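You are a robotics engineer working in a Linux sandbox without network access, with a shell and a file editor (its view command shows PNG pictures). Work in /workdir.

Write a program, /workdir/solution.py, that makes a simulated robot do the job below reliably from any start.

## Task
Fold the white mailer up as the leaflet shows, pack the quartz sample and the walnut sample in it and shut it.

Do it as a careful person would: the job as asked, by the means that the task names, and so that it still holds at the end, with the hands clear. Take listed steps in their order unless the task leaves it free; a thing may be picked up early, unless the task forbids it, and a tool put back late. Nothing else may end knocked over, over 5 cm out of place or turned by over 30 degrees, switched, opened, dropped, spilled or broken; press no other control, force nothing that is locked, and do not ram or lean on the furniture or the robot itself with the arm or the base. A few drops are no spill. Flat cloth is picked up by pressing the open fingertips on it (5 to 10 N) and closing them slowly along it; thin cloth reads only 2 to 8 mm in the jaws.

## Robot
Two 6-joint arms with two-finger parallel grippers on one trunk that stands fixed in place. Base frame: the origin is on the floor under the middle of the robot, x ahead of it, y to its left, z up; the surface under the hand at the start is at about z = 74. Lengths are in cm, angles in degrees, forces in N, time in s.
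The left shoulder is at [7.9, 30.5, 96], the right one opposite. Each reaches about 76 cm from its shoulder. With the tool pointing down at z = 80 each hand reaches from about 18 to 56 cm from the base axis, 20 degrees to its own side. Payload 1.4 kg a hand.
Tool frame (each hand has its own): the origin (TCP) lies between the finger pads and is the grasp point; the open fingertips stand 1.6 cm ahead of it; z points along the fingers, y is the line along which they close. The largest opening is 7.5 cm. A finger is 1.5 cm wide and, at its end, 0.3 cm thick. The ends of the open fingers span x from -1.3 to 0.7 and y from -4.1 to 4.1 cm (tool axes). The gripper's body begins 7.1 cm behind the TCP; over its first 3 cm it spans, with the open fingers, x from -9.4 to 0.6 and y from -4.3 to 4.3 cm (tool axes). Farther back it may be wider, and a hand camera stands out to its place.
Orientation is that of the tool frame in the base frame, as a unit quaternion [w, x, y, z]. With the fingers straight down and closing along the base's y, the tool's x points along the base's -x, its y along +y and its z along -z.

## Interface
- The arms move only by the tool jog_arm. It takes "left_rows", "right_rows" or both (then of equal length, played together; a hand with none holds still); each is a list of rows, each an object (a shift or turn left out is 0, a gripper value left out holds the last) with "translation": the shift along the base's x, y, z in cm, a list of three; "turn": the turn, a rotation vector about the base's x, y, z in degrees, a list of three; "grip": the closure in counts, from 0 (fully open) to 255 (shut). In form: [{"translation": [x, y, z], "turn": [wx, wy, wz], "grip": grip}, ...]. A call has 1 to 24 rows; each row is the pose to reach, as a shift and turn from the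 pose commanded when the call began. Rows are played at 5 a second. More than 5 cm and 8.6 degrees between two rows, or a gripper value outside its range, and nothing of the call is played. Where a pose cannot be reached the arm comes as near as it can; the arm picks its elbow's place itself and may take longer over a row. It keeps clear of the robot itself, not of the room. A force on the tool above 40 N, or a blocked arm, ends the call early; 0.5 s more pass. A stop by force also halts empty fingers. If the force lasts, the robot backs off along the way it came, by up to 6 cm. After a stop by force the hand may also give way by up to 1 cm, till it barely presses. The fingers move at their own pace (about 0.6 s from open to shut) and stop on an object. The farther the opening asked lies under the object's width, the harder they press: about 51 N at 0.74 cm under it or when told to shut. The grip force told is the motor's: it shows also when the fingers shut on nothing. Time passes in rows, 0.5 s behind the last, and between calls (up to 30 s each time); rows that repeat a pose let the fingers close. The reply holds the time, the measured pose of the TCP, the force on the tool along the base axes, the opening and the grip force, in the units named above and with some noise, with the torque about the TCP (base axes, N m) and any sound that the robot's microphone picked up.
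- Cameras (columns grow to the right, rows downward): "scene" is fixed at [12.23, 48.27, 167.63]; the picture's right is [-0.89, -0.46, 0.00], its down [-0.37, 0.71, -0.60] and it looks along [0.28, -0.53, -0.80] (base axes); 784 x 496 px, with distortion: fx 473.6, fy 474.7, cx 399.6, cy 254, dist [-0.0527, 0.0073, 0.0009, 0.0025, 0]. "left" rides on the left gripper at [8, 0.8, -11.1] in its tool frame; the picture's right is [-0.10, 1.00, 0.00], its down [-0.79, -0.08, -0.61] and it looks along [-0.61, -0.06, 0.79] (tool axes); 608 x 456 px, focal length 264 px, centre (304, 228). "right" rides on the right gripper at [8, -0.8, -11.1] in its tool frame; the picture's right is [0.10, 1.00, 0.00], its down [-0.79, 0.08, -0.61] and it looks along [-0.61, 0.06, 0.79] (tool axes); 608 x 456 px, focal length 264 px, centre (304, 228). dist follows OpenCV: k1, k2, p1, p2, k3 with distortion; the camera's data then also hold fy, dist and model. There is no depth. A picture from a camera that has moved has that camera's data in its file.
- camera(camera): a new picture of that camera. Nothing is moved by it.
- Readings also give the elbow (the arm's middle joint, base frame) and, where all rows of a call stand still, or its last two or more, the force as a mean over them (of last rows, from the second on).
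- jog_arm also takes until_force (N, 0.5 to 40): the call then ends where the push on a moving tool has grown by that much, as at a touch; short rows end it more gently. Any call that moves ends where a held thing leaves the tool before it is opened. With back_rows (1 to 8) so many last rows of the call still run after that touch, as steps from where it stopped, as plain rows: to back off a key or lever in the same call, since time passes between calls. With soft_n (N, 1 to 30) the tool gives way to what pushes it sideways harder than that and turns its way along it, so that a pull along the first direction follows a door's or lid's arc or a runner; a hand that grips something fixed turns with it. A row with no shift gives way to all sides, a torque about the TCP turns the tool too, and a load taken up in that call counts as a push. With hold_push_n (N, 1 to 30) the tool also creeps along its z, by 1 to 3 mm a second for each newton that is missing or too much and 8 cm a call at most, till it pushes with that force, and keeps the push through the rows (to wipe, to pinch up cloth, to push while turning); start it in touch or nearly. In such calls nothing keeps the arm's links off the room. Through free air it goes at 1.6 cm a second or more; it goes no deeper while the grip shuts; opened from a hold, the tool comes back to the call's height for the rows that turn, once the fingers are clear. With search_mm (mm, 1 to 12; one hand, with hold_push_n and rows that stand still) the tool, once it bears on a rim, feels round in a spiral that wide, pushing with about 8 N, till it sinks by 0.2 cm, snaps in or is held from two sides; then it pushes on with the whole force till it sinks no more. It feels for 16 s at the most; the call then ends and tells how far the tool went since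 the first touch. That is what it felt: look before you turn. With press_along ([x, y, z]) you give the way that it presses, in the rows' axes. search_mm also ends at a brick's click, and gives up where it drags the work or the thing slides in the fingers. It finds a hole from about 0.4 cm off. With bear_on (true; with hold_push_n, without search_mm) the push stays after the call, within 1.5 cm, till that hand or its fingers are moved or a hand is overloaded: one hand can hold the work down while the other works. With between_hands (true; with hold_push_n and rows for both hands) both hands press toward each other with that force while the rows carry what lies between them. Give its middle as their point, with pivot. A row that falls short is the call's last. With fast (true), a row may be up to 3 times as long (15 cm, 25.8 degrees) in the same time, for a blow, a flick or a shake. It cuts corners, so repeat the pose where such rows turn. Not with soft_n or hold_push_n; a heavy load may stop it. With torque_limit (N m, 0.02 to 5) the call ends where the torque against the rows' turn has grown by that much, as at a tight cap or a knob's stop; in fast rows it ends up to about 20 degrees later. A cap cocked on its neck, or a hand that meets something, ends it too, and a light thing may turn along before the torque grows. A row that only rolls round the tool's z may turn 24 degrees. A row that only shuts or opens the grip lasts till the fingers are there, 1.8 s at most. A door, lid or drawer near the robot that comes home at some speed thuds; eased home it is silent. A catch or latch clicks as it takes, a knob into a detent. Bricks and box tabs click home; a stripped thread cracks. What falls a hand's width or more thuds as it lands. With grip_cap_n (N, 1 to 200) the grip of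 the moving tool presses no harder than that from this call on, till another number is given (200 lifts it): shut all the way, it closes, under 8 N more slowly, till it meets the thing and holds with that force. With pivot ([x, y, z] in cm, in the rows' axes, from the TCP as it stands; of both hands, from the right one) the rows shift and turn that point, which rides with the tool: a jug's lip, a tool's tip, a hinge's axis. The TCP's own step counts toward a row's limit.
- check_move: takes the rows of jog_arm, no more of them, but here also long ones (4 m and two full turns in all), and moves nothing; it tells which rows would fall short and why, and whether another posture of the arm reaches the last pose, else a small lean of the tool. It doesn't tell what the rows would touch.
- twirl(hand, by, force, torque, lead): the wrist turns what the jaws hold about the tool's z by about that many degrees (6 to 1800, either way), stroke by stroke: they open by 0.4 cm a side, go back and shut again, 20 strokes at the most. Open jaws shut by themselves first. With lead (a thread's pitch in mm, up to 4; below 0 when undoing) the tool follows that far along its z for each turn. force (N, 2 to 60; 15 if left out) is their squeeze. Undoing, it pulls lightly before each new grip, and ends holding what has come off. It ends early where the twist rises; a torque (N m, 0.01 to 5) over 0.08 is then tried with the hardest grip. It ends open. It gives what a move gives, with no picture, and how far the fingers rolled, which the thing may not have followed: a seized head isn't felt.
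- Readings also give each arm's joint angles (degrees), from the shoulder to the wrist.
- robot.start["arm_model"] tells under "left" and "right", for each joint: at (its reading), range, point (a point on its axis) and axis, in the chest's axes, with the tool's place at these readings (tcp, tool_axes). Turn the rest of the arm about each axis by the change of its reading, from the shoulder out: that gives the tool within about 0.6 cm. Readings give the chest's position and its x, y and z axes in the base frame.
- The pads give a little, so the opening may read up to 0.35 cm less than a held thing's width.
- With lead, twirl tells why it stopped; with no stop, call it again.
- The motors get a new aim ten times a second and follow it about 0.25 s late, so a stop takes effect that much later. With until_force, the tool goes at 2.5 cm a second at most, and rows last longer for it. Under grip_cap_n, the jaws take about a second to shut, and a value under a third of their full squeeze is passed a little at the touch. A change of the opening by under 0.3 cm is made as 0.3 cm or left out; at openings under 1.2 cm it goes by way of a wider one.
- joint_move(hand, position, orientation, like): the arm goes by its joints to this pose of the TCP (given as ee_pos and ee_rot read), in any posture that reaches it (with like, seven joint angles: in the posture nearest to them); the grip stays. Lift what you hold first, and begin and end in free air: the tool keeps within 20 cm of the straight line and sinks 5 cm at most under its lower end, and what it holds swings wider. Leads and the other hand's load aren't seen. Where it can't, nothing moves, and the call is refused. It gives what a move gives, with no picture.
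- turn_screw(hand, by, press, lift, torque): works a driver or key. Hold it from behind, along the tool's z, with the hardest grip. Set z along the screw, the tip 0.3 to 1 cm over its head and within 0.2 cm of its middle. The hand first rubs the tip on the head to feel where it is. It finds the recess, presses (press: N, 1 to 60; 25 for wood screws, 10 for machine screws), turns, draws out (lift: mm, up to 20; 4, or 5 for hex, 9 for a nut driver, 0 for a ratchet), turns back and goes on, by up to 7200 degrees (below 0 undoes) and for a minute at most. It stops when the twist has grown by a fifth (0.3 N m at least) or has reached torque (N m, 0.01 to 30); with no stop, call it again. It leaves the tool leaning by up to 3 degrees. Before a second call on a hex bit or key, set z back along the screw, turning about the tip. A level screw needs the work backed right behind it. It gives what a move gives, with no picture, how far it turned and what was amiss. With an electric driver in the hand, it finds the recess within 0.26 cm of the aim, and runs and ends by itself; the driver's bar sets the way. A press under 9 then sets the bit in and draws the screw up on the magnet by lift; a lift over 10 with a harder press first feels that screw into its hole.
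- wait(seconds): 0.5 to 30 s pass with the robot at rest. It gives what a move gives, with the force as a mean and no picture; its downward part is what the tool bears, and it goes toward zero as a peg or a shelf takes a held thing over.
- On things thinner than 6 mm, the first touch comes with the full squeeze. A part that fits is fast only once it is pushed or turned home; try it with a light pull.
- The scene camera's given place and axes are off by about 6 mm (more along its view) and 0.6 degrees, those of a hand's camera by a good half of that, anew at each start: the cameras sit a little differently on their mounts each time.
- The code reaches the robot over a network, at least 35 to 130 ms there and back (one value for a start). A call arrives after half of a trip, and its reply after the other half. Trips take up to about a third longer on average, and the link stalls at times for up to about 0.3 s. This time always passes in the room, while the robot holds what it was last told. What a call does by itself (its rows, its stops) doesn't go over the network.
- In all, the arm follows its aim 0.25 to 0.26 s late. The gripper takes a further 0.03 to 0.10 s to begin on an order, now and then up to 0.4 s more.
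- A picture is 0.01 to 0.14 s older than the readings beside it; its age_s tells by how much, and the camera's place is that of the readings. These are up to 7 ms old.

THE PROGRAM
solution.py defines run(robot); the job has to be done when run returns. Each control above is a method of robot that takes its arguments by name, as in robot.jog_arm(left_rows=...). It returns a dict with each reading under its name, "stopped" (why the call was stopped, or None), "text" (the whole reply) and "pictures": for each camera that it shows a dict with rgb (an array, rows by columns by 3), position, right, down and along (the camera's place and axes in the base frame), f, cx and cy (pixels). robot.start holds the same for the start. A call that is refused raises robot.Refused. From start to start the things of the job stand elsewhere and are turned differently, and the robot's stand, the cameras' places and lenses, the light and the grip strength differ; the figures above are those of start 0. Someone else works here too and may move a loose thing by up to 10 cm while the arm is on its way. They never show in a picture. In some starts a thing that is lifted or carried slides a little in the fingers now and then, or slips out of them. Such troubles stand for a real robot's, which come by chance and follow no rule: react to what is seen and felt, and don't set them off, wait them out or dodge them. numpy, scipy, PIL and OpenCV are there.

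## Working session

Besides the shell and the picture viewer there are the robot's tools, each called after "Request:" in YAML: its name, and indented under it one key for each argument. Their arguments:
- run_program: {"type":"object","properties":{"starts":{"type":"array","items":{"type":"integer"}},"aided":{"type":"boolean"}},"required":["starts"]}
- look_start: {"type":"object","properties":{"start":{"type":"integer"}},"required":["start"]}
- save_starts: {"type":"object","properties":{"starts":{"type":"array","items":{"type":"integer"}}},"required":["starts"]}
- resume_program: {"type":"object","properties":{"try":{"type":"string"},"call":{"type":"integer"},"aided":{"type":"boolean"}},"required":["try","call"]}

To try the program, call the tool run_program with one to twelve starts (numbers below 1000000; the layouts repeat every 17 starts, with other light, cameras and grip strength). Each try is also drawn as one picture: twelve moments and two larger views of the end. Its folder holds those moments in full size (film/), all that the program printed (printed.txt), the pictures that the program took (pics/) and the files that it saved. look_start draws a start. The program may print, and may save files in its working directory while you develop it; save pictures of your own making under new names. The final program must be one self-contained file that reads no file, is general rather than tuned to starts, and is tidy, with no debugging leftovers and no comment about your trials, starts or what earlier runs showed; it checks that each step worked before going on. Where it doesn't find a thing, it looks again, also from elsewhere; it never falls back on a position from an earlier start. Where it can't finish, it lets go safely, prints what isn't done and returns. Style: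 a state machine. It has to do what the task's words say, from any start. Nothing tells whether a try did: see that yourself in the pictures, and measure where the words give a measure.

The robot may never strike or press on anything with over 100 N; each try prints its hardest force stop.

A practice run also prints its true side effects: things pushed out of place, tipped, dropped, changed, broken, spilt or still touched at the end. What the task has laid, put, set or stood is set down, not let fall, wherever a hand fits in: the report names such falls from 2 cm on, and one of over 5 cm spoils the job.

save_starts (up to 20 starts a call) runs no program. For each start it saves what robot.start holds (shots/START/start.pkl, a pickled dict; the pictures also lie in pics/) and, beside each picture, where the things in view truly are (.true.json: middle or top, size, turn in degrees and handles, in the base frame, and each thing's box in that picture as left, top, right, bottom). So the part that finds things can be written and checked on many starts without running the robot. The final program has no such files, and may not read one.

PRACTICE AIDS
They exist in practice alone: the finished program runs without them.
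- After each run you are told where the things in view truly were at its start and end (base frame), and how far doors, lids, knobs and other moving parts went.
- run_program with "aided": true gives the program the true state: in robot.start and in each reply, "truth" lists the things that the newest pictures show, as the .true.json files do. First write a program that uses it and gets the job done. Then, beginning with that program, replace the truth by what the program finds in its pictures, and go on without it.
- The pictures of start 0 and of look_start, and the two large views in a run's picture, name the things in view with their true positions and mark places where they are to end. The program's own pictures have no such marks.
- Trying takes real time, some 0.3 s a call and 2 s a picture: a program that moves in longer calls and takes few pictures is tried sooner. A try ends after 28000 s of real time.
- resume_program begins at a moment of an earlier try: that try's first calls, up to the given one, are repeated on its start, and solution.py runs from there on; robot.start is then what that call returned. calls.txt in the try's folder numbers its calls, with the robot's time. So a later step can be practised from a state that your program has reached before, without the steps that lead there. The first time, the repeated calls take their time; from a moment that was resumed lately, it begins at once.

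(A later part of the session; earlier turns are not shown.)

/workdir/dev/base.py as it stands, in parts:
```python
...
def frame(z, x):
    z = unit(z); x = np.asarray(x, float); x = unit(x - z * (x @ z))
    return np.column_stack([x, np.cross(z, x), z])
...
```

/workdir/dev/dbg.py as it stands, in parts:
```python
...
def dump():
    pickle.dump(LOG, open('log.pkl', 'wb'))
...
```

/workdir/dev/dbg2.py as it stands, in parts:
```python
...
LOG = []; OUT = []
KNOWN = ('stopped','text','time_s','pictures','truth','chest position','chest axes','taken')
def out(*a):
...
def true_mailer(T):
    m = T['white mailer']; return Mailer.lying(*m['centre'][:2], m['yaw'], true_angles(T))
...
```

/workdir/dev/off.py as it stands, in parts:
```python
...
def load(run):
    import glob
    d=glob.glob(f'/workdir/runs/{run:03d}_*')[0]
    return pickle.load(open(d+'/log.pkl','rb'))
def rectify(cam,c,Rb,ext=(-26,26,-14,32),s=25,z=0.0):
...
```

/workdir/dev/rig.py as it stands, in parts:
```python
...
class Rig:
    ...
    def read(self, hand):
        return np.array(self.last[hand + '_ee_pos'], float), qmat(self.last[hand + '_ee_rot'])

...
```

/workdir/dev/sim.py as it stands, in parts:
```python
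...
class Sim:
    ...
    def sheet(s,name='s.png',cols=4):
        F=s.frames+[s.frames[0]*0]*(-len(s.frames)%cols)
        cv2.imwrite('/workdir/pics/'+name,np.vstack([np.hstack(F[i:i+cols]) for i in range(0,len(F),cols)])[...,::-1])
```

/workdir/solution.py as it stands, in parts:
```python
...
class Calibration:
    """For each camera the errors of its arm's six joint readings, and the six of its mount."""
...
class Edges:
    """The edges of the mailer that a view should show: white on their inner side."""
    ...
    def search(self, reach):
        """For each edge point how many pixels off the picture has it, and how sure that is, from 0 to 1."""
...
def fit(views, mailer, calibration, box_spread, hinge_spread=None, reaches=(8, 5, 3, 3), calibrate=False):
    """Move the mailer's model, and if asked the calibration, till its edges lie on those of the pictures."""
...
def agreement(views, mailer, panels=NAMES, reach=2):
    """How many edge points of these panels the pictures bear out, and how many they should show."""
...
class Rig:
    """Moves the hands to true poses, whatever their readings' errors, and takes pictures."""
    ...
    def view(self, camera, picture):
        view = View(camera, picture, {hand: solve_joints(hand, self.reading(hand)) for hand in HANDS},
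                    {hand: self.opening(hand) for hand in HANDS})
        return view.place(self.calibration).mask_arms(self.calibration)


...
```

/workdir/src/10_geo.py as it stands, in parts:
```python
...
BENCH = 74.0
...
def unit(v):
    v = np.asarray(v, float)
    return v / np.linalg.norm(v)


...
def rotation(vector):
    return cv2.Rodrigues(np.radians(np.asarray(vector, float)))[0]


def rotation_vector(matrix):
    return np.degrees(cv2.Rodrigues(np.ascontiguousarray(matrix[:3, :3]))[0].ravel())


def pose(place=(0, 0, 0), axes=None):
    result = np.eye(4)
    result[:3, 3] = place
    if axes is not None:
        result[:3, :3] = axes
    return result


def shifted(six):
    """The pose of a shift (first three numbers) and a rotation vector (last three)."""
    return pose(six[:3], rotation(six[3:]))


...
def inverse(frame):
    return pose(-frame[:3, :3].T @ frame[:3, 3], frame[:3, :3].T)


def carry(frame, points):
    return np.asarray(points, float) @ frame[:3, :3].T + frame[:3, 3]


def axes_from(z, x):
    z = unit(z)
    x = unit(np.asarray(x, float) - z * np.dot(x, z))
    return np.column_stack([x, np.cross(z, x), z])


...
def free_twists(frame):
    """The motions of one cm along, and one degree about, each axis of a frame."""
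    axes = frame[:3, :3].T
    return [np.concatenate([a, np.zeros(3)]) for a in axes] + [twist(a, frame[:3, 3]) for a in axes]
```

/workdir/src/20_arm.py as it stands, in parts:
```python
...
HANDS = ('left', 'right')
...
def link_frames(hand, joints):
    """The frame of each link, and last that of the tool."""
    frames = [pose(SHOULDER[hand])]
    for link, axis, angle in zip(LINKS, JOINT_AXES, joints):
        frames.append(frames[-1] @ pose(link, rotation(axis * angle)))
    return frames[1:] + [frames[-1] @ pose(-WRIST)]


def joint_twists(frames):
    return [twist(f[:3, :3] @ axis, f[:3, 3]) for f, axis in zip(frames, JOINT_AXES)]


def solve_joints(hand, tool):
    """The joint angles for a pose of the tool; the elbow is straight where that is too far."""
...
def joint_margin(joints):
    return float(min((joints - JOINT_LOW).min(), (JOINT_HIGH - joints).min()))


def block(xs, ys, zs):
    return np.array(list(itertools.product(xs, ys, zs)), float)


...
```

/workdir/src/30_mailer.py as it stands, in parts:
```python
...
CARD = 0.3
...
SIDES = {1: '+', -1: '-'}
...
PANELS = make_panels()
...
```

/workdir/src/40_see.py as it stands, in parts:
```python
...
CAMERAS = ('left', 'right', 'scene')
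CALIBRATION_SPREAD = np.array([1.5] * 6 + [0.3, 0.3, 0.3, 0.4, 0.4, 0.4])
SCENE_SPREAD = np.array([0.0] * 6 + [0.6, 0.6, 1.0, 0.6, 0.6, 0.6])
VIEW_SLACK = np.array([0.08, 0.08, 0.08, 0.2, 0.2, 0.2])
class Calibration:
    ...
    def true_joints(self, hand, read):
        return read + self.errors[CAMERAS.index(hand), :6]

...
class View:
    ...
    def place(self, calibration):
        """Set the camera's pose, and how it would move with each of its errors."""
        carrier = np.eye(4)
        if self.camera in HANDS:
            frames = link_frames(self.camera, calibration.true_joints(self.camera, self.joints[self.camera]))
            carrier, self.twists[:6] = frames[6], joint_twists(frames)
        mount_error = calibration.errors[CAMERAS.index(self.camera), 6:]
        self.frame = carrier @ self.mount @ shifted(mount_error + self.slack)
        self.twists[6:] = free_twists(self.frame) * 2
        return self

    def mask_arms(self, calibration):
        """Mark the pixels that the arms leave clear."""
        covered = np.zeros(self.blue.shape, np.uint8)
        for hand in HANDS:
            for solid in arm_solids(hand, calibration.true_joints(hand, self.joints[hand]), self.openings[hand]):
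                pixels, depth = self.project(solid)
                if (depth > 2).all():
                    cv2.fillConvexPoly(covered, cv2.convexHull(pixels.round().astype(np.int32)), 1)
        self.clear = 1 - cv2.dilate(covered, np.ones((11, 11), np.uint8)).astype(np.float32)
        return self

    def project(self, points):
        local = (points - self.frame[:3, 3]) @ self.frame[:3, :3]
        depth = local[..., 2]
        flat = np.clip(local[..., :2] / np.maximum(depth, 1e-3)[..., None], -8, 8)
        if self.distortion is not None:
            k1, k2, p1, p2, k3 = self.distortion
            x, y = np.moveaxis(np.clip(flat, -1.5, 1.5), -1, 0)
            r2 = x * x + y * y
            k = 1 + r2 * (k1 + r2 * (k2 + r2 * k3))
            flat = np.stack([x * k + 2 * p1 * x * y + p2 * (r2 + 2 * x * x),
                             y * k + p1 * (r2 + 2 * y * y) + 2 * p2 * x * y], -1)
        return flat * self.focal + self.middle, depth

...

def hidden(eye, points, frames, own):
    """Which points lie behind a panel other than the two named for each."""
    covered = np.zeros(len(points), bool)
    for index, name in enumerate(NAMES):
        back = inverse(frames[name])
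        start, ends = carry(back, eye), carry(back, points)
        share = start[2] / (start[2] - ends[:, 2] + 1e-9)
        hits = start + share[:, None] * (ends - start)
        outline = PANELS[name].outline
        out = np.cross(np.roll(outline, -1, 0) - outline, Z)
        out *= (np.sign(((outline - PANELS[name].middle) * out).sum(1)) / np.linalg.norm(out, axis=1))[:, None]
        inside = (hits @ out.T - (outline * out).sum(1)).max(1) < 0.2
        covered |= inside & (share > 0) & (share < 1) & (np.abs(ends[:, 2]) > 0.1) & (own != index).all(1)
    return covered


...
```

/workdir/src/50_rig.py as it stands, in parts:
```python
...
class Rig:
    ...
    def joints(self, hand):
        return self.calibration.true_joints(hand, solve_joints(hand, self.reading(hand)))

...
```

Request:
run_program:
  starts: [3,11,16]
  aided: true

```text
start 3: the program ran to its end; ended at 153 s after 72 calls; force stops 0; side effects: none; picture: runs/022_start3/film.png
truly, at the start (base frame, cm): white mailer middle [43.6, -1.7, 74.1], turned -167.0 degrees; quartz sample middle [47.6, 28.5, 74.9], turned 165.0 degrees; white mailer inside top [43.6, -2.1, 74.3], turned -167.0 degrees; walnut sample middle [44.5, -50.4, 74.9], turned -176.0 degrees; white mailer tuck flap middle [49.4, -26.8, 74.1], turned to -0.0 degrees (shut 90.0, open 0.0); white mailer right lid wing middle [36.8, -21.2, 74.1], turned to 0.0 degrees (shut 90.0, open 0.0)
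truly, at the end (base frame, cm): white mailer middle [43.6, -1.7, 74.1], turned -167.0 degrees; quartz sample middle [47.6, 28.5, 74.9], turned 165.0 degrees; white mailer inside top [43.6, -2.1, 74.3], turned -167.0 degrees; walnut sample middle [44.5, -50.4, 74.9], turned -176.0 degrees; white mailer right lid wing middle [36.8, -21.2, 74.1], turned to 0.0 degrees (shut 90.0, open 0.0); white mailer tuck flap middle [49.4, -26.8, 74.1], turned to -0.0 degrees (shut 90.0, open 0.0); white mailer right back ear middle [33.8, -12.9, 74.1], turned to 0.0 degrees (shut 90.0, open 0.0); white mailer lid middle [47.5, -18.7, 74.1], turned to -0.0 degrees (shut 90.0, open 0.0)
truly, parts that move: white mailer tuck flap turns from 90 (shut) to 0 (open) degrees: -0 at the start, -0 to -0 on the way, -0 at the end; white mailer right lid wing turns from 90 (shut) to 0 (open) degrees: 0 at the start, 0 to 0 on the way, 0 at the end; white mailer right back ear turns from 90 (shut) to 0 (open) degrees: 0 at the start, 0 to 0 on the way, 0 at the end; white mailer lid turns from 90 (shut) to 0 (open) degrees: -0 at the start, -0 to -0 on the way, -0 at the end; white mailer left front ear turns from 90 (shut) to 0 (open) degrees: -0 at the start, -0 to -0 on the way, -0 at the end; white mailer front wall turns from 90 (shut) to 0 (open) degrees: 0 at the start, 0 to 0 on the way, 0 at the end; white mailer left outer wall turns from 90 (shut) to 0 (open) degrees: -0 at the start, -0 to -0 on the way, -0 at the end; white mailer right front ear turns from 90 (shut) to 0 (open) degrees: -0 at the start, -0 to -0 on the way, -0 at the end

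start 11: the program ran to its end; ended at 136 s after 67 calls; force stops 0; side effects: none; picture: runs/022_start11/film.png
truly, at the start (base frame, cm): white mailer middle [38.2, -2.2, 74.1], turned -173.0 degrees; quartz sample middle [35.7, 31.2, 74.9], turned -27.0 degrees; white mailer inside top [38.2, -2.6, 74.3], turned -173.0 degrees; walnut sample middle [42.3, -41.6, 74.9], turned 35.0 degrees; white mailer right front ear middle [25.2, 4.9, 74.1], turned to -0.0 degrees (shut 90.0, open 0.0); white mailer right back ear middle [27.3, -12.3, 74.1], turned to 0.0 degrees (shut 90.0, open 0.0); white mailer right outer wall middle [25.3, -3.8, 74.1], turned to -0.0 degrees (shut 90.0, open 0.0); white mailer right lid wing middle [29.3, -20.9, 74.1], turned to 0.0 degrees (shut 90.0, open 0.0); white mailer front wall middle [37.1, 6.5, 74.1], turned to 0.0 degrees (shut 90.0, open 0.0); white mailer back wall middle [39.2, -11.0, 74.1], turned to -0.0 degrees (shut 90.0, open 0.0); white mailer right wall top middle [21.8, -4.2, 74.1], turned to -0.0 degrees (shut 90.0, open 0.0); white mailer right inner wall middle [18.4, -4.6, 74.1], turned to -0.0 degrees (shut 90.0, open 0.0); white mailer lid middle [40.3, -19.6, 74.1], turned to -0.0 degrees (shut 90.0, open 0.0); white mailer tuck flap middle [41.2, -27.8, 74.1], turned to -0.0 degrees (shut 90.0, open 0.0); white mailer left back ear middle [51.1, -9.4, 74.1], turned to 0.0 degrees (shut 90.0, open 0.0); white mailer left lid wing middle [51.2, -18.3, 74.1], turned to 0.0 degrees (shut 90.0, open 0.0)
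truly, at the end (base frame, cm): white mailer middle [38.2, -2.2, 74.1], turned -173.0 degrees; quartz sample middle [35.7, 31.2, 74.9], turned -27.0 degrees; white mailer inside top [38.2, -2.6, 74.3], turned -173.0 degrees; walnut sample middle [42.3, -41.6, 74.9], turned 35.0 degrees; white mailer tuck flap middle [41.2, -27.8, 74.1], turned to -0.0 degrees (shut 90.0, open 0.0); white mailer right lid wing middle [29.3, -20.9, 74.1], turned to 0.0 degrees (shut 90.0, open 0.0); white mailer lid middle [40.3, -19.6, 74.1], turned to -0.0 degrees (shut 90.0, open 0.0); white mailer right back ear middle [27.3, -12.3, 74.1], turned to 0.0 degrees (shut 90.0, open 0.0)
truly, parts that move: white mailer right front ear turns from 90 (shut) to 0 (open) degrees: -0 at the start, -0 to -0 on the way, -0 at the end; white mailer right back ear turns from 90 (shut) to 0 (open) degrees: 0 at the start, 0 to 0 on the way, 0 at the end; white mailer right outer wall turns from 90 (shut) to 0 (open) degrees: -0 at the start, -0 to -0 on the way, -0 at the end; white mailer right lid wing turns from 90 (shut) to 0 (open) degrees: 0 at the start, 0 to 0 on the way, 0 at the end; white mailer front wall turns from 90 (shut) to 0 (open) degrees: 0 at the start, 0 to 0 on the way, 0 at the end; white mailer back wall turns from 90 (shut) to 0 (open) degrees: -0 at the start, -0 to -0 on the way, -0 at the end; white mailer right wall top turns from 90 (shut) to 0 (open) degrees: -0 at the start, -0 to -0 on the way, -0 at the end; white mailer right inner wall turns from 90 (shut) to 0 (open) degrees: -0 at the start, -0 to -0 on the way, -0 at the end

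start 16: the program ran to its end; ended at 137 s after 68 calls; force stops 0; side effects: none; picture: runs/022_start16/film.png
truly, at the start (base frame, cm): white mailer middle [49.9, -3.8, 74.1], turned 6.0 degrees; quartz sample middle [33.2, 24.8, 74.9], turned -59.0 degrees; white mailer inside top [49.9, -3.4, 74.3], turned 6.0 degrees; walnut sample middle [42.0, -31.1, 74.9], turned 116.0 degrees; white mailer tuck flap middle [47.1, 21.8, 74.1], turned to -0.0 degrees (shut 90.0, open 0.0); white mailer left lid wing middle [37.0, 12.4, 74.1], turned to 0.0 degrees (shut 90.0, open 0.0); white mailer lid middle [48.0, 13.6, 74.1], turned to -0.0 degrees (shut 90.0, open 0.0)
truly, at the end (base frame, cm): white mailer middle [49.9, -3.8, 74.1], turned 6.0 degrees; quartz sample middle [33.2, 24.8, 74.9], turned -59.0 degrees; white mailer inside top [49.9, -3.4, 74.3], turned 6.0 degrees; walnut sample middle [42.0, -31.1, 74.9], turned 116.0 degrees; white mailer tuck flap middle [47.1, 21.8, 74.1], turned to -0.0 degrees (shut 90.0, open 0.0); white mailer left front ear middle [39.0, -13.7, 74.1], turned to -0.0 degrees (shut 90.0, open 0.0); white mailer left lid wing middle [37.0, 12.4, 74.1], turned to 0.0 degrees (shut 90.0, open 0.0)
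truly, parts that move: white mailer tuck flap turns from 90 (shut) to 0 (open) degrees: -0 at the start, -0 to -0 on the way, -0 at the end; white mailer left lid wing turns from 90 (shut) to 0 (open) degrees: 0 at the start, 0 to 0 on the way, 0 at the end; white mailer lid turns from 90 (shut) to 0 (open) degrees: -0 at the start, -0 to -0 on the way, -0 at the end; white mailer left front ear turns from 90 (shut) to 0 (open) degrees: -0 at the start, -0 to -0 on the way, -0 at the end; white mailer back wall turns from 90 (shut) to 0 (open) degrees: -0 at the start, -0 to -0 on the way, -0 at the end; white mailer left back ear turns from 90 (shut) to 0 (open) degrees: 0 at the start, 0 to 0 on the way, 0 at the end; white mailer left outer wall turns from 90 (shut) to 0 (open) degrees: -0 at the start, -0 to -0 on the way, -0 at the end; white mailer front wall turns from 90 (shut) to 0 (open) degrees: 0 at the start, 0 to 0 on the way, 0 at the end
```

```bash
cd /workdir; cat $(ls -d runs/* | tail -1)/out.txt
```

```text
left lag [-0.39 -0.59  0.93 -0.5  -0.2  -0.46] q [48.  3. 90. 87.  0.  3.] dir [ 1 -1  1 -1 -1 -1] [-0.05  0.33  0.15]
right lag [-0.37  0.04 -0.42  0.17  0.1  -0.04] q [-48.   3.  90.  87.   0.  -3.] dir [-1 -1  1 -1  1  1] [ 0.02  0.17 -0.15]
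left lag [ 0.02 -0.52  0.53 -0.38  0.41  0.43] q [-51.  42.  72.  49.  20.  99.] dir [-1  1 -1 -1  1  1] [-0.07 -0.1  -0.27]
left lag [-0.18 -0.55  0.61 -0.54  0.44 -0.3 ] q [-55.  30.  78.  48.  22. -91.] dir [-1 -1  1 -1  1 -1] [ 0.03  0.   -0.21]
left lag [-0.09 -0.   -0.44  0.46 -0.2   0.22] q [-60.  60.  30.  89.  16. 101.] dir [-1  1 -1  1 -1  1] [ 0.11  0.09 -0.17]
left lag [ 0.03 -0.2   0.14 -0.23 -0.35 -0.34] q [-48.  37.  72.  57.  13.  36.] dir [ 1 -1  1 -1 -1 -1] [ 0.04  0.1  -0.05]
left lag [-0.1   0.29 -0.17  0.43  0.4  -0.06] q [-67.  41.  73.  65.  38.  48.] dir [-1  1  1  1  1  1] [ 0.03 -0.08  0.03]
left lag [-0.17 -0.15  0.18 -0.31 -0.29 -0.53] q [-34.  31.  85.  40. -10.  38.] dir [ 1 -1  1 -1 -1 -1] [ 0.12  0.22 -0.05]
left lag [-0.11 -0.14  0.23 -0.68  0.33 -0.34] q [-35.  19. 108.  17.  -9. -40.] dir [-1 -1  1 -1  1 -1] [-0.12  0.09 -0.08]
left lag [-0.06  0.05  0.3  -0.11 -0.56 -0.33] q [ -20.   52.   52.   73.  -30. -107.] dir [ 1  1 -1  1 -1 -1] [0.15 0.12 0.06]
left lag [ 0.03  0.22 -0.87  0.61  0.39  0.04] q [-42.  46.  45.  82. -11. 104.] dir [-1 -1 -1  1  1  1] [-0.17 -0.05 -0.22]
left lag [ 0.05 -0.07  0.36 -0.33  0.11 -0.12] q [-50.  48.  47.  77.   5.  70.] dir [-1  1  1 -1  1 -1] [-0.04 -0.07  0.09]
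left lag [-0.13  0.15  0.11 -0.45  0.51 -0.43] q [-54.  38.  84.  38.  23.  55.] dir [-1 -1  1 -1  1 -1] [-0.02  0.02  0.06]
left lag [-0.03 -0.16 -0.11  0.23 -0.34 -0.25] q [-45.  23.  80.  60.  -2. -95.] dir [ 1 -1 -1  1 -1 -1] [ 0.1   0.07 -0.18]
left lag [ 0.02  0.13 -0.25  0.16  0.12  0.43] q [-47.  26.  77.  62.   1. 105.] dir [-1  1 -1  1  1  1] [-0.08  0.02 -0.04]
left lag [ 0.02  0.01  0.1  -0.46 -0.47 -0.41] q [-15.  46.  74.  50. -46. -65.] dir [ 1  1 -1 -1 -1 -1] [-0.07  0.09 -0.1 ]
left lag [ 0.12 -0.16  0.21 -0.09  0.36  0.3 ] q [48.  3. 90. 87.  0.  3.] dir [ 1 -1  1  1  1  1] [ 0.17 -0.08  0.02]
right lag [ 0.01 -0.2   0.41 -0.54  0.22  0.49] q [13. 21. 98. 39. 28. 67.] dir [ 1  1  1 -1  1  1] [ 0.03 -0.07 -0.05]
right lag [ 0.12 -0.03  0.1   0.23 -0.57 -0.15] q [ 46.  49.  55.  81. -25.  16.] dir [ 1  1 -1  1 -1 -1] [ 0.02  0.14 -0.08]
right lag [-0.12 -0.38  0.33 -0.12  0.22  0.13] q [33. 44. 49. 88. -0. 68.] dir [-1 -1 -1  1  1  1] [ 0.02  0.04 -0.15]
right lag [-0.06 -0.27  0.65 -0.67  0.2  -0.32] q [29. 28. 71. 74. -0. 40.] dir [-1 -1  1 -1 -1 -1] [0.02 0.02 0.1 ]
right lag [ 0.08  0.1  -0.33  0.13  0.05 -0.14] q [ 40.  26.  86.  54. -10. -59.] dir [ 1 -1  1 -1 -1 -1] [-0.06 -0.14 -0.08]
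right lag [ 0.02  0.16 -0.36  0.41  0.16  0.41] q [ 36.  41.  56.  82.  -3. -12.] dir [-1  1 -1  1  1  1] [ 0.07 -0.06 -0.04]
right lag [-0.02 -0.29  0.45 -0.58 -0.32  0.36] q [31. 24. 91. 53. -6. 31.] dir [-1 -1  1 -1 -1  1] [-0.08  0.05  0.  ]
right lag [-0.11  0.47 -0.4   0.39  0.58 -0.41] q [ 29.  47.  54.  76.   9. -62.] dir [-1  1 -1  1  1 -1] [ 0.06 -0.05  0.2 ]
right lag [ 0.07 -0.18  0.11 -0.25 -0.27  0.14] q [37. 31. 81. 52. -7. 55.] dir [ 1 -1  1 -1 -1  1] [-0.08 -0.03 -0.08]
right lag [ 0.15 -0.29  0.52 -0.21 -0.33 -0.12] q [40. 42. 61. 73. -7. 22.] dir [ 1  1 -1  1 -1 -1] [0.1  0.08 0.01]
right lag [-0.08 -0.36  0.31 -0.08 -0.05 -0.43] q [ 45.  34.  63.  76. -11. -51.] dir [ 1 -1  1  1 -1 -1] [-0.02  0.11 -0.13]
right lag [-0.06 -0.08  0.05 -0.44  0.54  0.31] q [ 28.   5. 112.  38.   5.   4.] dir [-1 -1  1 -1  1  1] [-0.07 -0.2  -0.08]
right lag [-0.13 -0.15  0.43 -0.65  0.53  0.33] q [ 18.  20. 108.  29.  23.  48.] dir [-1  1 -1 -1  1  1] [ 0.02 -0.06 -0.06]
right lag [ 0.25  0.16 -0.37  0.78 -0.43 -0.15] q [ 40.  35.  64.  76.  -3. -53.] dir [ 1  1 -1  1 -1 -1] [ 0.14  0.05 -0.09]
right lag [-0.16  0.14 -0.55  0.46  0.36  0.28] q [-48.   3.  90.  87.   0.  -3.] dir [-1 -1  1  1  1  1] [-0.08 -0.   -0.18]
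```

```bash
cd /workdir
cat > dev/o2.py <<'E'
import sys,glob,pickle,time
for _f in sorted(glob.glob('/workdir/src/[1-5]*.py')): exec(compile(open(_f).read(),_f,'exec'))
exec(open('/workdir/dev/dbg2.py').read())
def load(pat):
    return pickle.load(open(sorted(glob.glob(f'/workdir/runs/{pat}*'))[-1]+'/log.pkl','rb'))
class Fake:
    def __init__(s,start): s.start=start
def views_of(L,cal=None):
    g=Rig(Fake(L[0]['reply'])); V=[]; T={t['name']:t for t in L[0]['reply'].get('truth') or []}
    if cal: g.calibration=cal
    for e in L[1:]:
        r=e['reply']; T.update({t['name']:t for t in r.get('truth') or []})
        if e['kind']=='camera':
            c=e['args']['camera']; v=g.view(c,r['pictures'][c]); v.n=e['n']; v.truth=dict(T); v.reply=g.reply; V.append(v)
        elif 'left_ee_pos' in r: g.reply=r
    return V
def overlay(v,m,scale=1,reach=3):
    im=cv2.resize(v.rgb,None,fx=scale,fy=scale,interpolation=cv2.INTER_CUBIC); c=cv2.resize(v.clear,None,fx=scale,fy=scale)
    im[cv2.morphologyEx((c>.5).astype('u1'),cv2.MORPH_GRADIENT,np.ones((2,2)))>0]=(0,120,255)
    e=Edges(v,m); o,s=e.search(reach)
    for p,a,b in zip(e.pixels,o,s): cv2.circle(im,tuple((((p+.5)*scale-.5)*16).astype(int)),24,(0,200,0) if b>.5 and abs(a)<1.5 else (255,200,0) if b>.5 else (255,0,0),-1,cv2.LINE_AA,4)
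    cv2.putText(im,f'{getattr(v,"n","")} {v.camera}',(4,14),0,.5,(255,0,255),1)
    return im
def sheet(ims,cols=2,name='a.png',scale=1):
    h=max(i.shape[0] for i in ims); w=max(i.shape[1] for i in ims); M=np.zeros((h*-(-len(ims)//cols),w*cols,3),'u1')
    for k,i in enumerate(ims): M[k//cols*h:k//cols*h+i.shape[0],k%cols*w:k%cols*w+i.shape[1]]=i
    cv2.imwrite('/workdir/pics/'+name,cv2.resize(M,None,fx=scale,fy=scale,interpolation=cv2.INTER_AREA)[...,::-1])
E
cat > /tmp/c.py <<'E'
exec(open('/workdir/dev/o2.py').read())
for st in (3,11,16):
    V=views_of(load(f'022_start{st}')); m0=true_mailer(V[0].truth); t=time.time()
    m,cal=fit(V,m0,Calibration(),[.1,.1,0,0,0,.5],reaches=(30,20,12,8,5,3,3,2),calibrate=True)
    print(st,len(V),round(time.time()-t,1),m.centre-m0.centre,round(m.yaw-m0.yaw,2)); print(cal.errors)
    S=np.array([v.slack for v in V if v.camera!='scene']); print('slack rms',S.std(0))
    print([ '%d/%d'%agreement([v],m) for v in V])
    r=np.concatenate([(lambda o,s:o[s>.5])(*Edges(v,m).search(2)) for v in V]); print('res',np.median(r).round(2),np.median(abs(r)).round(2))
    if st==3: sheet([overlay(V[k],m) for k in (1,5,18,-1)])
E
python /tmp/c.py
```

```text
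3 30 0.9 [ 0.07 -0.41  0.  ] -0.68
[[-0.57 -0.57  1.53 -2.29 -0.37 -1.26 -0.42  0.17  0.51  0.13 -0.34 -0.16]
 [-1.4   0.37 -0.23  1.43 -0.01  2.9   0.07  0.02  0.05 -0.04 -0.19  0.07]
 [ 0.    0.    0.    0.    0.    0.   -0.57 -0.32  0.5   0.13  0.44  0.19]]
slack rms [0.06 0.05 0.08 0.1  0.1  0.12]
['157/174', '123/125', '147/147', '104/105', '148/148', '168/171', '150/151', '146/146', '149/149', '123/123', '148/148', '118/123', '163/163', '115/115', '126/126', '143/146', '134/134', '142/142', '160/161', '126/127', '149/151', '164/164', '138/142', '151/152', '145/146', '139/140', '188/196', '136/144', '141/142', '216/240']
res -0.09 0.17
11 30 0.8 [ 0.25 -0.48  0.  ] -1.16
[[-1.17 -1.1   1.31 -3.32  0.29  0.8  -0.17  0.43  0.29 -0.04  0.01  0.15]
 [-1.15 -0.02  0.74  0.18 -0.63  1.87  0.03  0.04  0.64  0.22 -0.14  0.03]
 [ 0.    0.    0.    0.    0.    0.   -1.2   0.16 -1.47 -0.33  0.27  0.35]]
slack rms [0.06 0.07 0.07 0.12 0.12 0.14]
['158/178', '125/125', '128/128', '111/111', '101/102', '118/127', '142/143', '146/147', '154/155', '82/82', '173/173', '128/128', '144/152', '114/115', '137/138', '152/152', '145/145', '108/108', '130/132', '163/163', '129/130', '144/144', '106/106', '122/123', '131/132', '136/139', '137/137', '141/141', '113/116', '84/90']
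res -0.08 0.15
16 30 0.9 [-0.18 -0.06  0.  ] 0.34
[[ 0.67  0.29 -0.12  0.38 -2.    3.91  0.18  0.14 -0.26  0.15  0.    0.28]
 [ 0.44 -0.03  0.4   0.55 -1.78 -1.31 -0.08  0.12 -0.28 -0.08 -0.04 -0.08]
 [ 0.    0.    0.    0.    0.    0.    0.34  0.48  0.65 -0.08 -0.18  0.24]]
slack rms [0.05 0.06 0.08 0.11 0.15 0.11]
['220/240', '143/144', '96/96', '130/133', '122/122', '120/127', '130/130', '133/133', '130/131', '161/164', '146/148', '146/146', '124/124', '145/146', '126/129', '171/172', '151/152', '155/155', '146/146', '148/148', '124/124', '138/138', '130/131', '154/154', '129/130', '169/170', '126/126', '127/128', '137/137', '221/240']
res -0.08 0.14
```

View /workdir/pics/a.png

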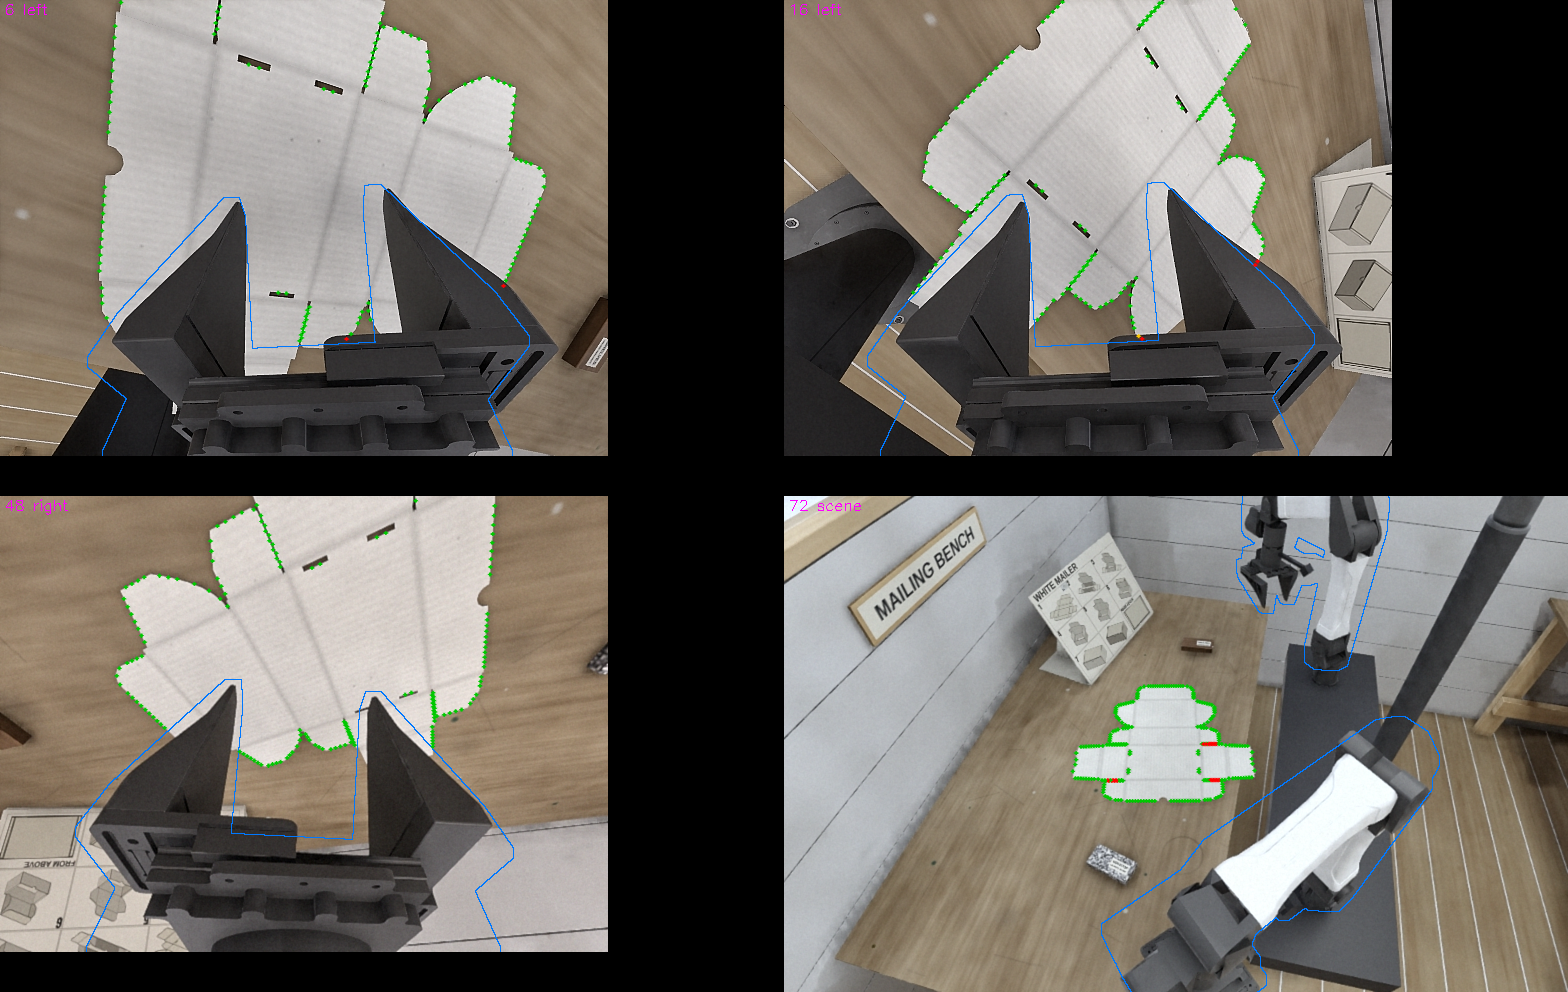

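```bash
cd /workdir; cat > /tmp/c.py <<'E'
exec(open('/workdir/dev/o2.py').read())
from scipy.optimize import least_squares
def tips(views):
    im=np.max([v.blue for v in views],0); v=views[0]; res=[]
    for s in (1,-1):
        P=carry(inverse(v.mount),(0.5,s*3.9,1.5)); u=(P[:2]/P[2]*v.focal+v.middle).round().astype(int)
        w=im[u[1]-22:u[1]+40,u[0]-25:u[0]+25]; lo,hi=np.percentile(w,5),np.percentile(w[:8],50)
        d=np.clip((hi-w)/(hi-lo)*2-0.5,0,1); rows=d.sum(1); c=np.cumsum(rows)
        y=np.interp(60,c,np.arange(len(c))+.5); wt=np.clip(y-np.arange(len(c))+.5,0,1)[:,None]*d
        res.append([(wt.sum(0)@np.arange(50))/wt.sum()+u[0]-25,(wt.sum(1)@np.arange(62))/wt.sum()+u[1]-22])
    return np.array(res)
D={}
for st in (3,11,16):
    L=load(f'022_start{st}'); V=views_of(L); m0=true_mailer(V[0].truth)
    m,cal=fit(V,m0,Calibration(),[.1,.1,0,0,0,.5],reaches=(30,20,12,8,5,3),calibrate=True)
    for v in V: v.mask_arms(cal)
    VIEW_SLACK*=10
    m,cal=fit(V,m,cal,[0]*6,reaches=(4,3,2,2)); VIEW_SLACK/=10
    for h in HANDS:
        W=[v for v in V if v.camera==h]; T=tips(W); v=W[0]
        M=v.mount@shifted(cal.errors[CAMERAS.index(h),6:]); P=carry(inverse(M),[(0.5,s*3.9,1.3) for s in (1,-1)]); print(st,h,(T-(P[:,:2]/P[:,2:]*v.focal+v.middle)).ravel())
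        lag=[solve_joints(h,L[v.n]['command'][h])-v.joints[h] for v in W]
        D[st,h]=dict(q=np.array([v.joints[h] for v in W]),cam=np.array([inverse(m.frame)@v.frame for v in W]),mount=v.mount,tips=T,f=v.focal,lag=np.array(lag),m0=m0.frame)
pickle.dump(D,open('/tmp/D.pkl','wb'))
E
python /tmp/c.py; cat > /tmp/d.py <<'E'
exec(open('/workdir/dev/o2.py').read())
from scipy.optimize import least_squares
D=pickle.load(open('/tmp/D.pkl','rb'))
def grav(h,q):
    F=link_frames(h,q); tw=np.array(joint_twists(F))*57.3; t=np.zeros(6)
    for i,mass,c in ((1,1.5,(0,0,13)),(2,1.0,(-4,0,13)),(3,0.45,(-4,0,6)),(4,0.4,(0,0,2)),(5,0.6,(0,0,9))):
        P=carry(F[i],c); f=-Z*mass*0.098; t[:i+1]+=(tw@np.r_[f,np.cross(P,f)])[:i+1]
    return t
for k,d in D.items(): d['g']=np.array([grav(k[1],q) for q in d['q']])
def model(use,tipw):
    def f(z,verbose=False):
        r=[]; c=z[:6]*('flex' in use); b=z[6:12]*('back' in use); fr=z[12:18]*('fric' in use); tp=z[18:21]; i=21
        for st in (3,11,16):
            bx=z[i:i+3]; i+=3; r+=[bx/[.04,.04,.3]*('truth' in use)+bx*0.01]
            for h in HANDS:
                d=D[st,h]; e=z[i:i+12]; i+=12; M=d['mount']@shifted(e[6:]); B=d['m0']@shifted(np.r_[bx[:2],0,0,0,bx[2]]); E=[]
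                for q,g,l,C in zip(d['q'],d['g'],d['lag'],d['cam']):
                    A=link_frames(h,q+e[:6]+c*g+b*np.tanh(g/0.1)+fr*l)[6]@M; T=np.array([0,0,15.]) 
                    E.append(np.r_[carry(A,T)-carry(B@C,T),rotation_vector((B@C)[:3,:3]@A[:3,:3].T)])
                E=np.array(E); r+=[(E/[.05,.05,.05,.12,.12,.12]).ravel(),e/CALIBRATION_SPREAD]
                P=carry(inverse(M),[(tp[0],s*tp[1],tp[2]) for s in (1,-1)]); rt=(d['tips']-(P[:,:2]/P[:,2:]*d['f']+[303.5,227.5])).ravel(); r+=[rt*tipw]
                if verbose: print(st,h,'e',e,'rms',E.std(0),'tip',rt.round(1))
            if verbose: print('  box',bx)
        if verbose: print('flex',c,'back',b,'fric',fr,'tip',tp)
        return np.concatenate(r+[z[:18]*0.5,(tp-[.5,3.9,1.3])*2])
    s=least_squares(f,np.r_[np.zeros(18),.5,3.9,1.3,np.zeros(81)],max_nfev=6); print(use,'cost',round(s.cost)); f(s.x,True)
model('truth',2); model('truth flex back fric',2)
E
time python /tmp/d.py
```

```text
3 left [ 3.26  0.54 -0.58  1.44]
3 right [-0.26 -0.55 -1.7  -0.67]
11 left [2.02 4.33 0.7  3.81]
11 right [1.81 2.98 0.32 2.73]
16 left [ 2.31 -2.03 -0.35 -2.04]
16 right [-0.03  0.15 -1.    0.5 ]
truth cost 738
3 left e [-0.46 -0.53  1.28 -2.14 -0.32 -1.68 -0.46  0.23  0.58  0.1  -0.59  0.17] rms [0.1  0.08 0.11 0.1  0.11 0.15] tip [-0.1  0.8 -0.5  0.5]
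3 right e [-1.2   0.48 -0.23  1.37 -0.01  2.95  0.15  0.13  0.02 -0.05 -0.24  0.08] rms [0.07 0.1  0.05 0.1  0.16 0.17] tip [-0.2 -0.3  0.1 -0.3]
  box [ 0.04  0.32 -0.59]
11 left e [-1.45 -1.1   1.37 -3.35  0.39  0.79 -0.25  0.3   0.18 -0.1   0.01  0.01] rms [0.08 0.09 0.1  0.11 0.13 0.18] tip [ 0.1 -0.1  0.  -0.2]
11 right e [-0.97  0.15  0.5   0.25 -0.64  2.19 -0.   -0.01  0.58  0.16 -0.18  0.01] rms [0.08 0.1  0.07 0.13 0.12 0.2 ] tip [-0.2  0.2  0.   0. ]
  box [-0.12  0.41 -1.28]
16 left e [ 0.46  0.27  0.04  0.21 -2.05  3.81  0.09  0.3  -0.18  0.01  0.04  0.22] rms [0.07 0.09 0.08 0.12 0.14 0.1 ] tip [-0.1  0.2  0.1  0. ]
16 right e [ 0.32  0.21  0.21  0.55 -1.87 -1.32 -0.08  0.18 -0.4  -0.07  0.15  0.03] rms [0.09 0.12 0.11 0.11 0.08 0.13] tip [ 0.2 -0.6  0.  -0.4]
  box [-0.15 -0.1   0.27]
flex [0. 0. 0. 0. 0. 0.] back [0. 0. 0. 0. 0. 0.] fric [0. 0. 0. 0. 0. 0.] tip [0.66 3.84 0.87]
truth flex back fric cost 603
3 left e [-0.49 -0.54  0.97 -2.52 -0.3  -1.74 -0.45  0.19  0.64  0.13 -0.62  0.19] rms [0.11 0.08 0.09 0.06 0.1  0.13] tip [ 0.   1.  -0.7  0.6]
3 right e [-1.17  0.49 -0.62  1.15 -0.07  2.98  0.14  0.07  0.11 -0.04 -0.2   0.11] rms [0.06 0.08 0.07 0.05 0.13 0.11] tip [-0.3 -0.2  0.1 -0.3]
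  box [ 0.04  0.32 -0.59]
11 left e [-1.39 -1.14  1.02 -3.6   0.36  0.78 -0.24  0.24  0.28 -0.08 -0.    0.04] rms [0.08 0.09 0.08 0.08 0.1  0.14] tip [-0.1 -0.1  0.1 -0.3]
11 right e [-0.92  0.27 -0.08  0.22 -0.72  2.32 -0.04 -0.09  0.66  0.17 -0.05 -0.  ] rms [0.05 0.09 0.07 0.1  0.1  0.17] tip [-0.1 -0.   0.1 -0.1]
  box [-0.14  0.38 -1.26]
16 left e [ 0.48  0.32 -0.38 -0.14 -2.09  3.94  0.08  0.25 -0.14  0.01  0.11  0.18] rms [0.06 0.08 0.07 0.08 0.09 0.1 ] tip [0.2 0.1 0.  0.2]
16 right e [ 0.35  0.23 -0.23  0.27 -1.93 -1.32 -0.08  0.11 -0.32 -0.07  0.1   0.09] rms [0.08 0.1  0.09 0.12 0.08 0.16] tip [ 0.  -0.5 -0.  -0.5]
  box [-0.14 -0.09  0.24]
flex [ 0.    0.06 -0.16  0.36 -0.    0.  ] back [ 0.   -0.71  1.14  0.29  0.11 -0.  ] fric [-0.51 -0.32 -0.23 -0.15  0.   -0.2 ] tip [0.61 3.87 1.06]
real	0m9.632s
user	0m10.850s
sys	0m0.031s
```

```bash
cd /workdir/src
python - <<'E'
s=open('20_arm.py').read()
i=s.index('def block(')
s=s[:i]+'''def make_balls():
    """Balls that together make up an arm: link (6 is the tool), finger's side or 0, middle and radius."""
    finger = [(0, 0.15, 1.15, 0.5), (-0.1, 0.25, 0.3, 0.65), (-1.2, 0.25, 0.1, 0.55), (-0.1, 0.4, -1.0, 0.8),
              (-1.4, 0.4, -1.0, 0.7), (-2.6, 0.4, -1.2, 0.6), (-0.3, 0.6, -2.6, 1.0), (-2.1, 0.6, -2.6, 0.9),
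              (-3.9, 0.6, -2.7, 0.9), (-0.6, 1.0, -4.5, 1.3), (-3.2, 1.0, -4.5, 1.3), (-5.8, 1.0, -4.6, 1.2),
              (-0.6, 1.3, -6.2, 1.4), (-3.0, 1.3, -6.3, 1.4), (-5.5, 1.3, -6.3, 1.4), (-8.0, 1.3, -6.3, 1.4)]
    balls = [(6, side, x, side * y, z, r) for side in (1, -1) for x, y, z, r in finger]
    balls += [(6, 0, x, y, -8.4, 1.6) for x in (-8, -5.6, -3.2, -0.8) for y in (-3, -1, 1, 3)]
    balls += [(6, 0, -4.45, 0, z, 3.2) for z in (-12, -15, -18)]
    balls += [(6, 0, x, 0, -12.5, 1.0) for x in (0, 2, 4, 6)] + [(6, 0, 8.7, 0, -12.3, 2.2)]
    balls += [(3, 0, x, 0, z, 3.5) for x, z in ((-3, 7.4), (-6, 7.4), (0, 3.5), (-4.5, 2.5), (0, 0))]
    balls += [(2, 0, -5.5 + k * 0.8, 0, 4 * k, 4.0) for k in range(6)] + [(1, 0, 0, 0, z, 4.5) for z in range(2, 30, 5)]
    balls = np.array(balls)
    return balls[:, 0].astype(int), balls[:, 1], balls[:, 2:5], balls[:, 5]


BALL_LINK, BALL_SIDE, BALL_MIDDLE, BALL_RADIUS = make_balls()


def arm_balls(hand, joints, opening):
    """The middles of an arm's balls."""
    frames = np.array(link_frames(hand, joints))[BALL_LINK]
    local = BALL_MIDDLE + np.outer(BALL_SIDE, Y) * opening / 2
    return np.einsum('nij,nj->ni', frames[:, :3, :3], local) + frames[:, :3, 3]


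'''
open('20_arm.py','w').write(s)
s=open('40_see.py').read()
a=s.index("    def mask_arms"); b=s.index("    def project")
s=s[:a]+'''    def mask_arms(self, calibration):
        """Mark the pixels that the arms leave clear."""
        covered = np.zeros(self.blue.shape, np.uint8)
        shell = np.array([unit(p) for p in itertools.product((-1, 0, 1), repeat=3) if any(p)]) * 1.05
        for hand in HANDS:
            middles = arm_balls(hand, calibration.true_joints(hand, self.joints[hand]), self.openings[hand])
            pixels, depth = self.project(middles[:, None] + BALL_RADIUS[:, None, None] * shell)
            for outline in pixels[(depth > 1.5).all(1)]:
                cv2.fillConvexPoly(covered, cv2.convexHull(outline.round().astype(np.int32)), 1)
        covered = cv2.morphologyEx(covered, cv2.MORPH_CLOSE, np.ones((15, 15), np.uint8))
        self.clear = 1 - cv2.dilate(covered, np.ones((7, 7), np.uint8)).astype(np.float32)
        return self

'''+s[b:]
s=s.replace('''        self.frame = carrier @ self.mount @ shifted(mount_error + self.slack)
        self.twists[6:] = free_twists(self.frame) * 2
''','''        pivot = pose(FINGERTIP * (1, 0, 1)) if self.camera in HANDS else self.mount
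        self.frame = carrier @ pivot @ shifted(mount_error) @ inverse(pivot) @ self.mount @ shifted(self.slack)
        self.twists[6:] = free_twists(carrier @ pivot) + free_twists(self.frame)
''')
s=s.replace("CALIBRATION_SPREAD = np.array([1.5] * 6 + [0.3, 0.3, 0.3, 0.4, 0.4, 0.4])","FINGERTIP = np.array([0.65, 3.85, 0.9])\nCALIBRATION_SPREAD = np.array([1.5] * 6 + [0.04, 0.04, 0.06, 0.4, 0.4, 0.4])")
s=s.replace('''def hidden(''','''def mount_shift(views):
    """How far a hand's camera sits off its given place, by where its pictures show the open fingertips."""
    view, image = views[0], np.max([view.blue for view in views], 0)
    rays, tips = [], []
    for side in SIDES:
        tip = FINGERTIP * (1, side, 1)
        local = carry(inverse(view.mount), tip)
        corner = (local[:2] / local[2] * view.focal + view.middle).round().astype(int) - (25, 26)
        window = image[corner[1]:corner[1] + 62, corner[0]:corner[0] + 50]
        dark, light = np.percentile(window, 5), np.median(window[:8])
        finger = np.clip((light - window) / (light - dark + 1e-6) * 2 - 0.5, 0, 1)
        rows, columns = np.indices(window.shape)
        last_row = np.interp(60, np.cumsum(finger.sum(1)), rows[:, 0] + 0.5)
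        end = finger * np.clip(last_row - rows + 0.5, 0, 1)
        pixel = corner + np.array([(end * columns).sum(), (end * rows).sum()]) / (end.sum() + 1e-6)
        ray = view.mount[:3, :3] @ unit([*(pixel - view.middle) / view.focal, 1])
        rays.append(np.eye(3) - np.outer(ray, ray))
        tips.append(rays[-1] @ (tip - view.mount[:3, 3]))
    shift = np.linalg.solve(sum(rays), sum(tips))
    return shift if np.linalg.norm(shift) < 1.5 else np.zeros(3)


def hidden(''')
open('40_see.py','w').write(s)
E
cat > 45_room.py <<'E'
# ------------------------------------------------------------------ keeping clear

ROBOT_DECK = (np.array([-20, -45, 81.0]), np.array([15.7, 45, 86.0]))


def slab_distance(points, frame, outline, thickness):
    """About how far points are from a convex slab that lies round the x-y plane of its frame."""
    local = carry(inverse(frame), points)
    out = np.cross(np.roll(outline, -1, 0) - outline, Z)
    out *= (np.sign(((outline - outline.mean(0)) * out).sum(1)) / np.linalg.norm(out, axis=1))[:, None]
    beside = (local @ out.T - (outline * out).sum(1)).max(-1)
    return np.hypot(np.maximum(beside, 0), np.maximum(np.abs(local[..., 2]) - thickness / 2, 0))


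class Room:
    """What one arm has to keep clear of: bench, robot, mailer and other slabs."""

    def __init__(self, hand, opening, other_arm, mailer, slabs):
        self.hand, self.opening, self.other_arm = hand, opening, other_arm
        self.slabs = list(slabs)
        if mailer:
            self.slabs += [(frame, PANELS[name].outline, CARD) for name, frame in mailer.frames().items()]

    def clearance(self, postures):
        """For each set of joint angles the least gap round the arm."""
        balls = np.array([arm_balls(self.hand, joints, self.opening) for joints in postures])
        deck = np.linalg.norm(np.maximum(np.maximum(ROBOT_DECK[0] - balls, balls - ROBOT_DECK[1]), 0), axis=-1)
        squares = (balls ** 2).sum(-1)[..., None] + (self.other_arm ** 2).sum(-1) - 2 * balls @ self.other_arm.T
        arm = (np.sqrt(np.maximum(squares, 0)) - BALL_RADIUS).min(-1)
        gaps = [balls[..., 2] - BENCH, deck - 1, arm - 2] + [slab_distance(balls, *slab) for slab in self.slabs]
        return (np.min(gaps, 0) - BALL_RADIUS).min(1)

    def passes(self, a, b, ends, gap):
        """Whether the straight way between two postures is clear; less will do close to the whole way's ends."""
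        postures = np.linspace(a, b, int(joint_span(a, b) / 2) + 2)
        needed = np.min([np.minimum(gap, own - 0.3 + np.abs(postures - end).max(1) / 12) for end, own in ends], 0)
        return bool((self.clearance(postures) >= needed).all())

    def way(self, start, goal, gap=2.0):
        """Postures that lead from start to goal clear of everything, or None."""
        ends = list(zip((start, goal), self.clearance([start, goal])))
        if self.passes(start, goal, ends, gap):
            return [start, goal]
        random = np.random.default_rng(0)
        trees = ([[start]], [[goal]])
        for attempt in range(400):
            tree, other = trees[attempt % 2], trees[1 - attempt % 2]
            branch = tree[random.integers(len(tree))]
            tool = link_frames(self.hand, branch[-1])[6]
            tool[:3, 3] += (Z * random.uniform(0, 1) - tool[:3, 2] * random.uniform(0, 1)) * random.uniform(3, 14)
            stray = random.normal(size=6) * (5, 5, 3, 12, 12, 20) * min(1.0, attempt / 40)
            posture = solve_joints(self.hand, shifted_in_place(tool, stray))
            if joint_margin(posture) < 4 or not self.passes(branch[-1], posture, ends, gap):
                continue
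            tree.append(branch + [posture])
            for rest in sorted(other, key=lambda b: joint_span(posture, b[-1]))[:3]:
                if self.passes(posture, rest[-1], ends, gap):
                    way = tree[-1] + rest[::-1]
                    return self.shortened(way[::-1] if attempt % 2 else way, ends, gap)
        return None

    def shortened(self, way, ends, gap):
        for k in range(len(way) - 2, 0, -1):
            if self.passes(way[k - 1], way[k + 1], ends, gap):
                del way[k]
        return way


def joint_span(a, b):
    return float((np.abs(a - b) * (1.5, 1.5, 1.3, 1, 0.8, 0.5)).max())


def shifted_in_place(tool, six):
    return pose(tool[:3, 3] + six[:3], rotation(six[3:]) @ tool[:3, :3])


E
cd ..; cat > /tmp/c.py <<'E'
exec(open('/workdir/dev/o2.py').read())
def calib(V,m0):
    e=np.zeros((3,12))
    for i,h in enumerate(HANDS): e[i,6:9]=mount_shift([v for v in V if v.camera==h])
    cal=Calibration(e)
    for v in V: v.place(cal).mask_arms(cal)
    return fit(V,m0,cal,[1,1,0,0,0,2],reaches=(30,20,12,8,5,3,2),calibrate=True)
for st in (3,11,16):
    V=views_of(load(f'022_start{st}')); m0=true_mailer(V[0].truth)
    m,cal=calib(V,m0); print(st,cal.errors[:2].round(2))
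    for n in (4,6):
      for o in (0,7):
        W=[v for h in HANDS for v in [v for v in V if v.camera==h][o:o+n]]+[V[-1]]
        m2,c2=calib(W,m0); E=[]
        for h in HANDS:
          for T in ([pose((40,0,76),axes_from([0,s,-abs(1-.3*abs(s))],-X)) for s in (-1,0,1)]):
            q=solve_joints(h,T); A=inverse(m.frame)@link_frames(h,cal.true_joints(h,q))[6]; B=inverse(m2.frame)@link_frames(h,c2.true_joints(h,q))[6]; E.append(A[:3,3]-B[:3,3])
        print('  ',n,np.abs(E).max(0))
sheet([overlay(V[k],m) for k in (1,-1)])
E
python /tmp/c.py
```

```text
3 [[-0.96 -0.21  0.69 -1.87 -0.39 -0.65 -0.39 -0.59  0.43  0.35  0.17 -0.38]
 [-1.92 -0.1   0.74  1.02 -0.01  2.76 -0.08  0.09 -0.07  0.1  -0.1   0.33]]
   4 [0.14 0.08 0.11]
   4 [0.11 0.1  0.11]
   6 [0.06 0.08 0.14]
   6 [0.12 0.06 0.11]
11 [[-1.48 -0.31  0.05 -2.97  0.29  1.25 -0.43 -0.25 -0.06  0.01  0.   -0.15]
 [-1.7  -0.31  1.27 -0.05 -0.62  2.   -0.34  0.01  0.49  0.12  0.22 -0.09]]
   4 [0.12 0.19 0.08]
   4 [0.21 0.09 0.37]
   6 [0.07 0.11 0.06]
   6 [0.15 0.21 0.1 ]
16 [[ 0.59  0.22  0.1   0.26 -2.    4.17 -0.01  0.14 -0.31 -0.18  0.1  -0.05]
 [ 0.41 -0.02  0.57  0.41 -1.78 -1.46  0.06 -0.08 -0.4   0.06 -0.1   0.12]]
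   4 [0.16 0.08 0.11]
   4 [0.09 0.19 0.1 ]
   6 [0.14 0.07 0.08]
   6 [0.16 0.17 0.07]
```

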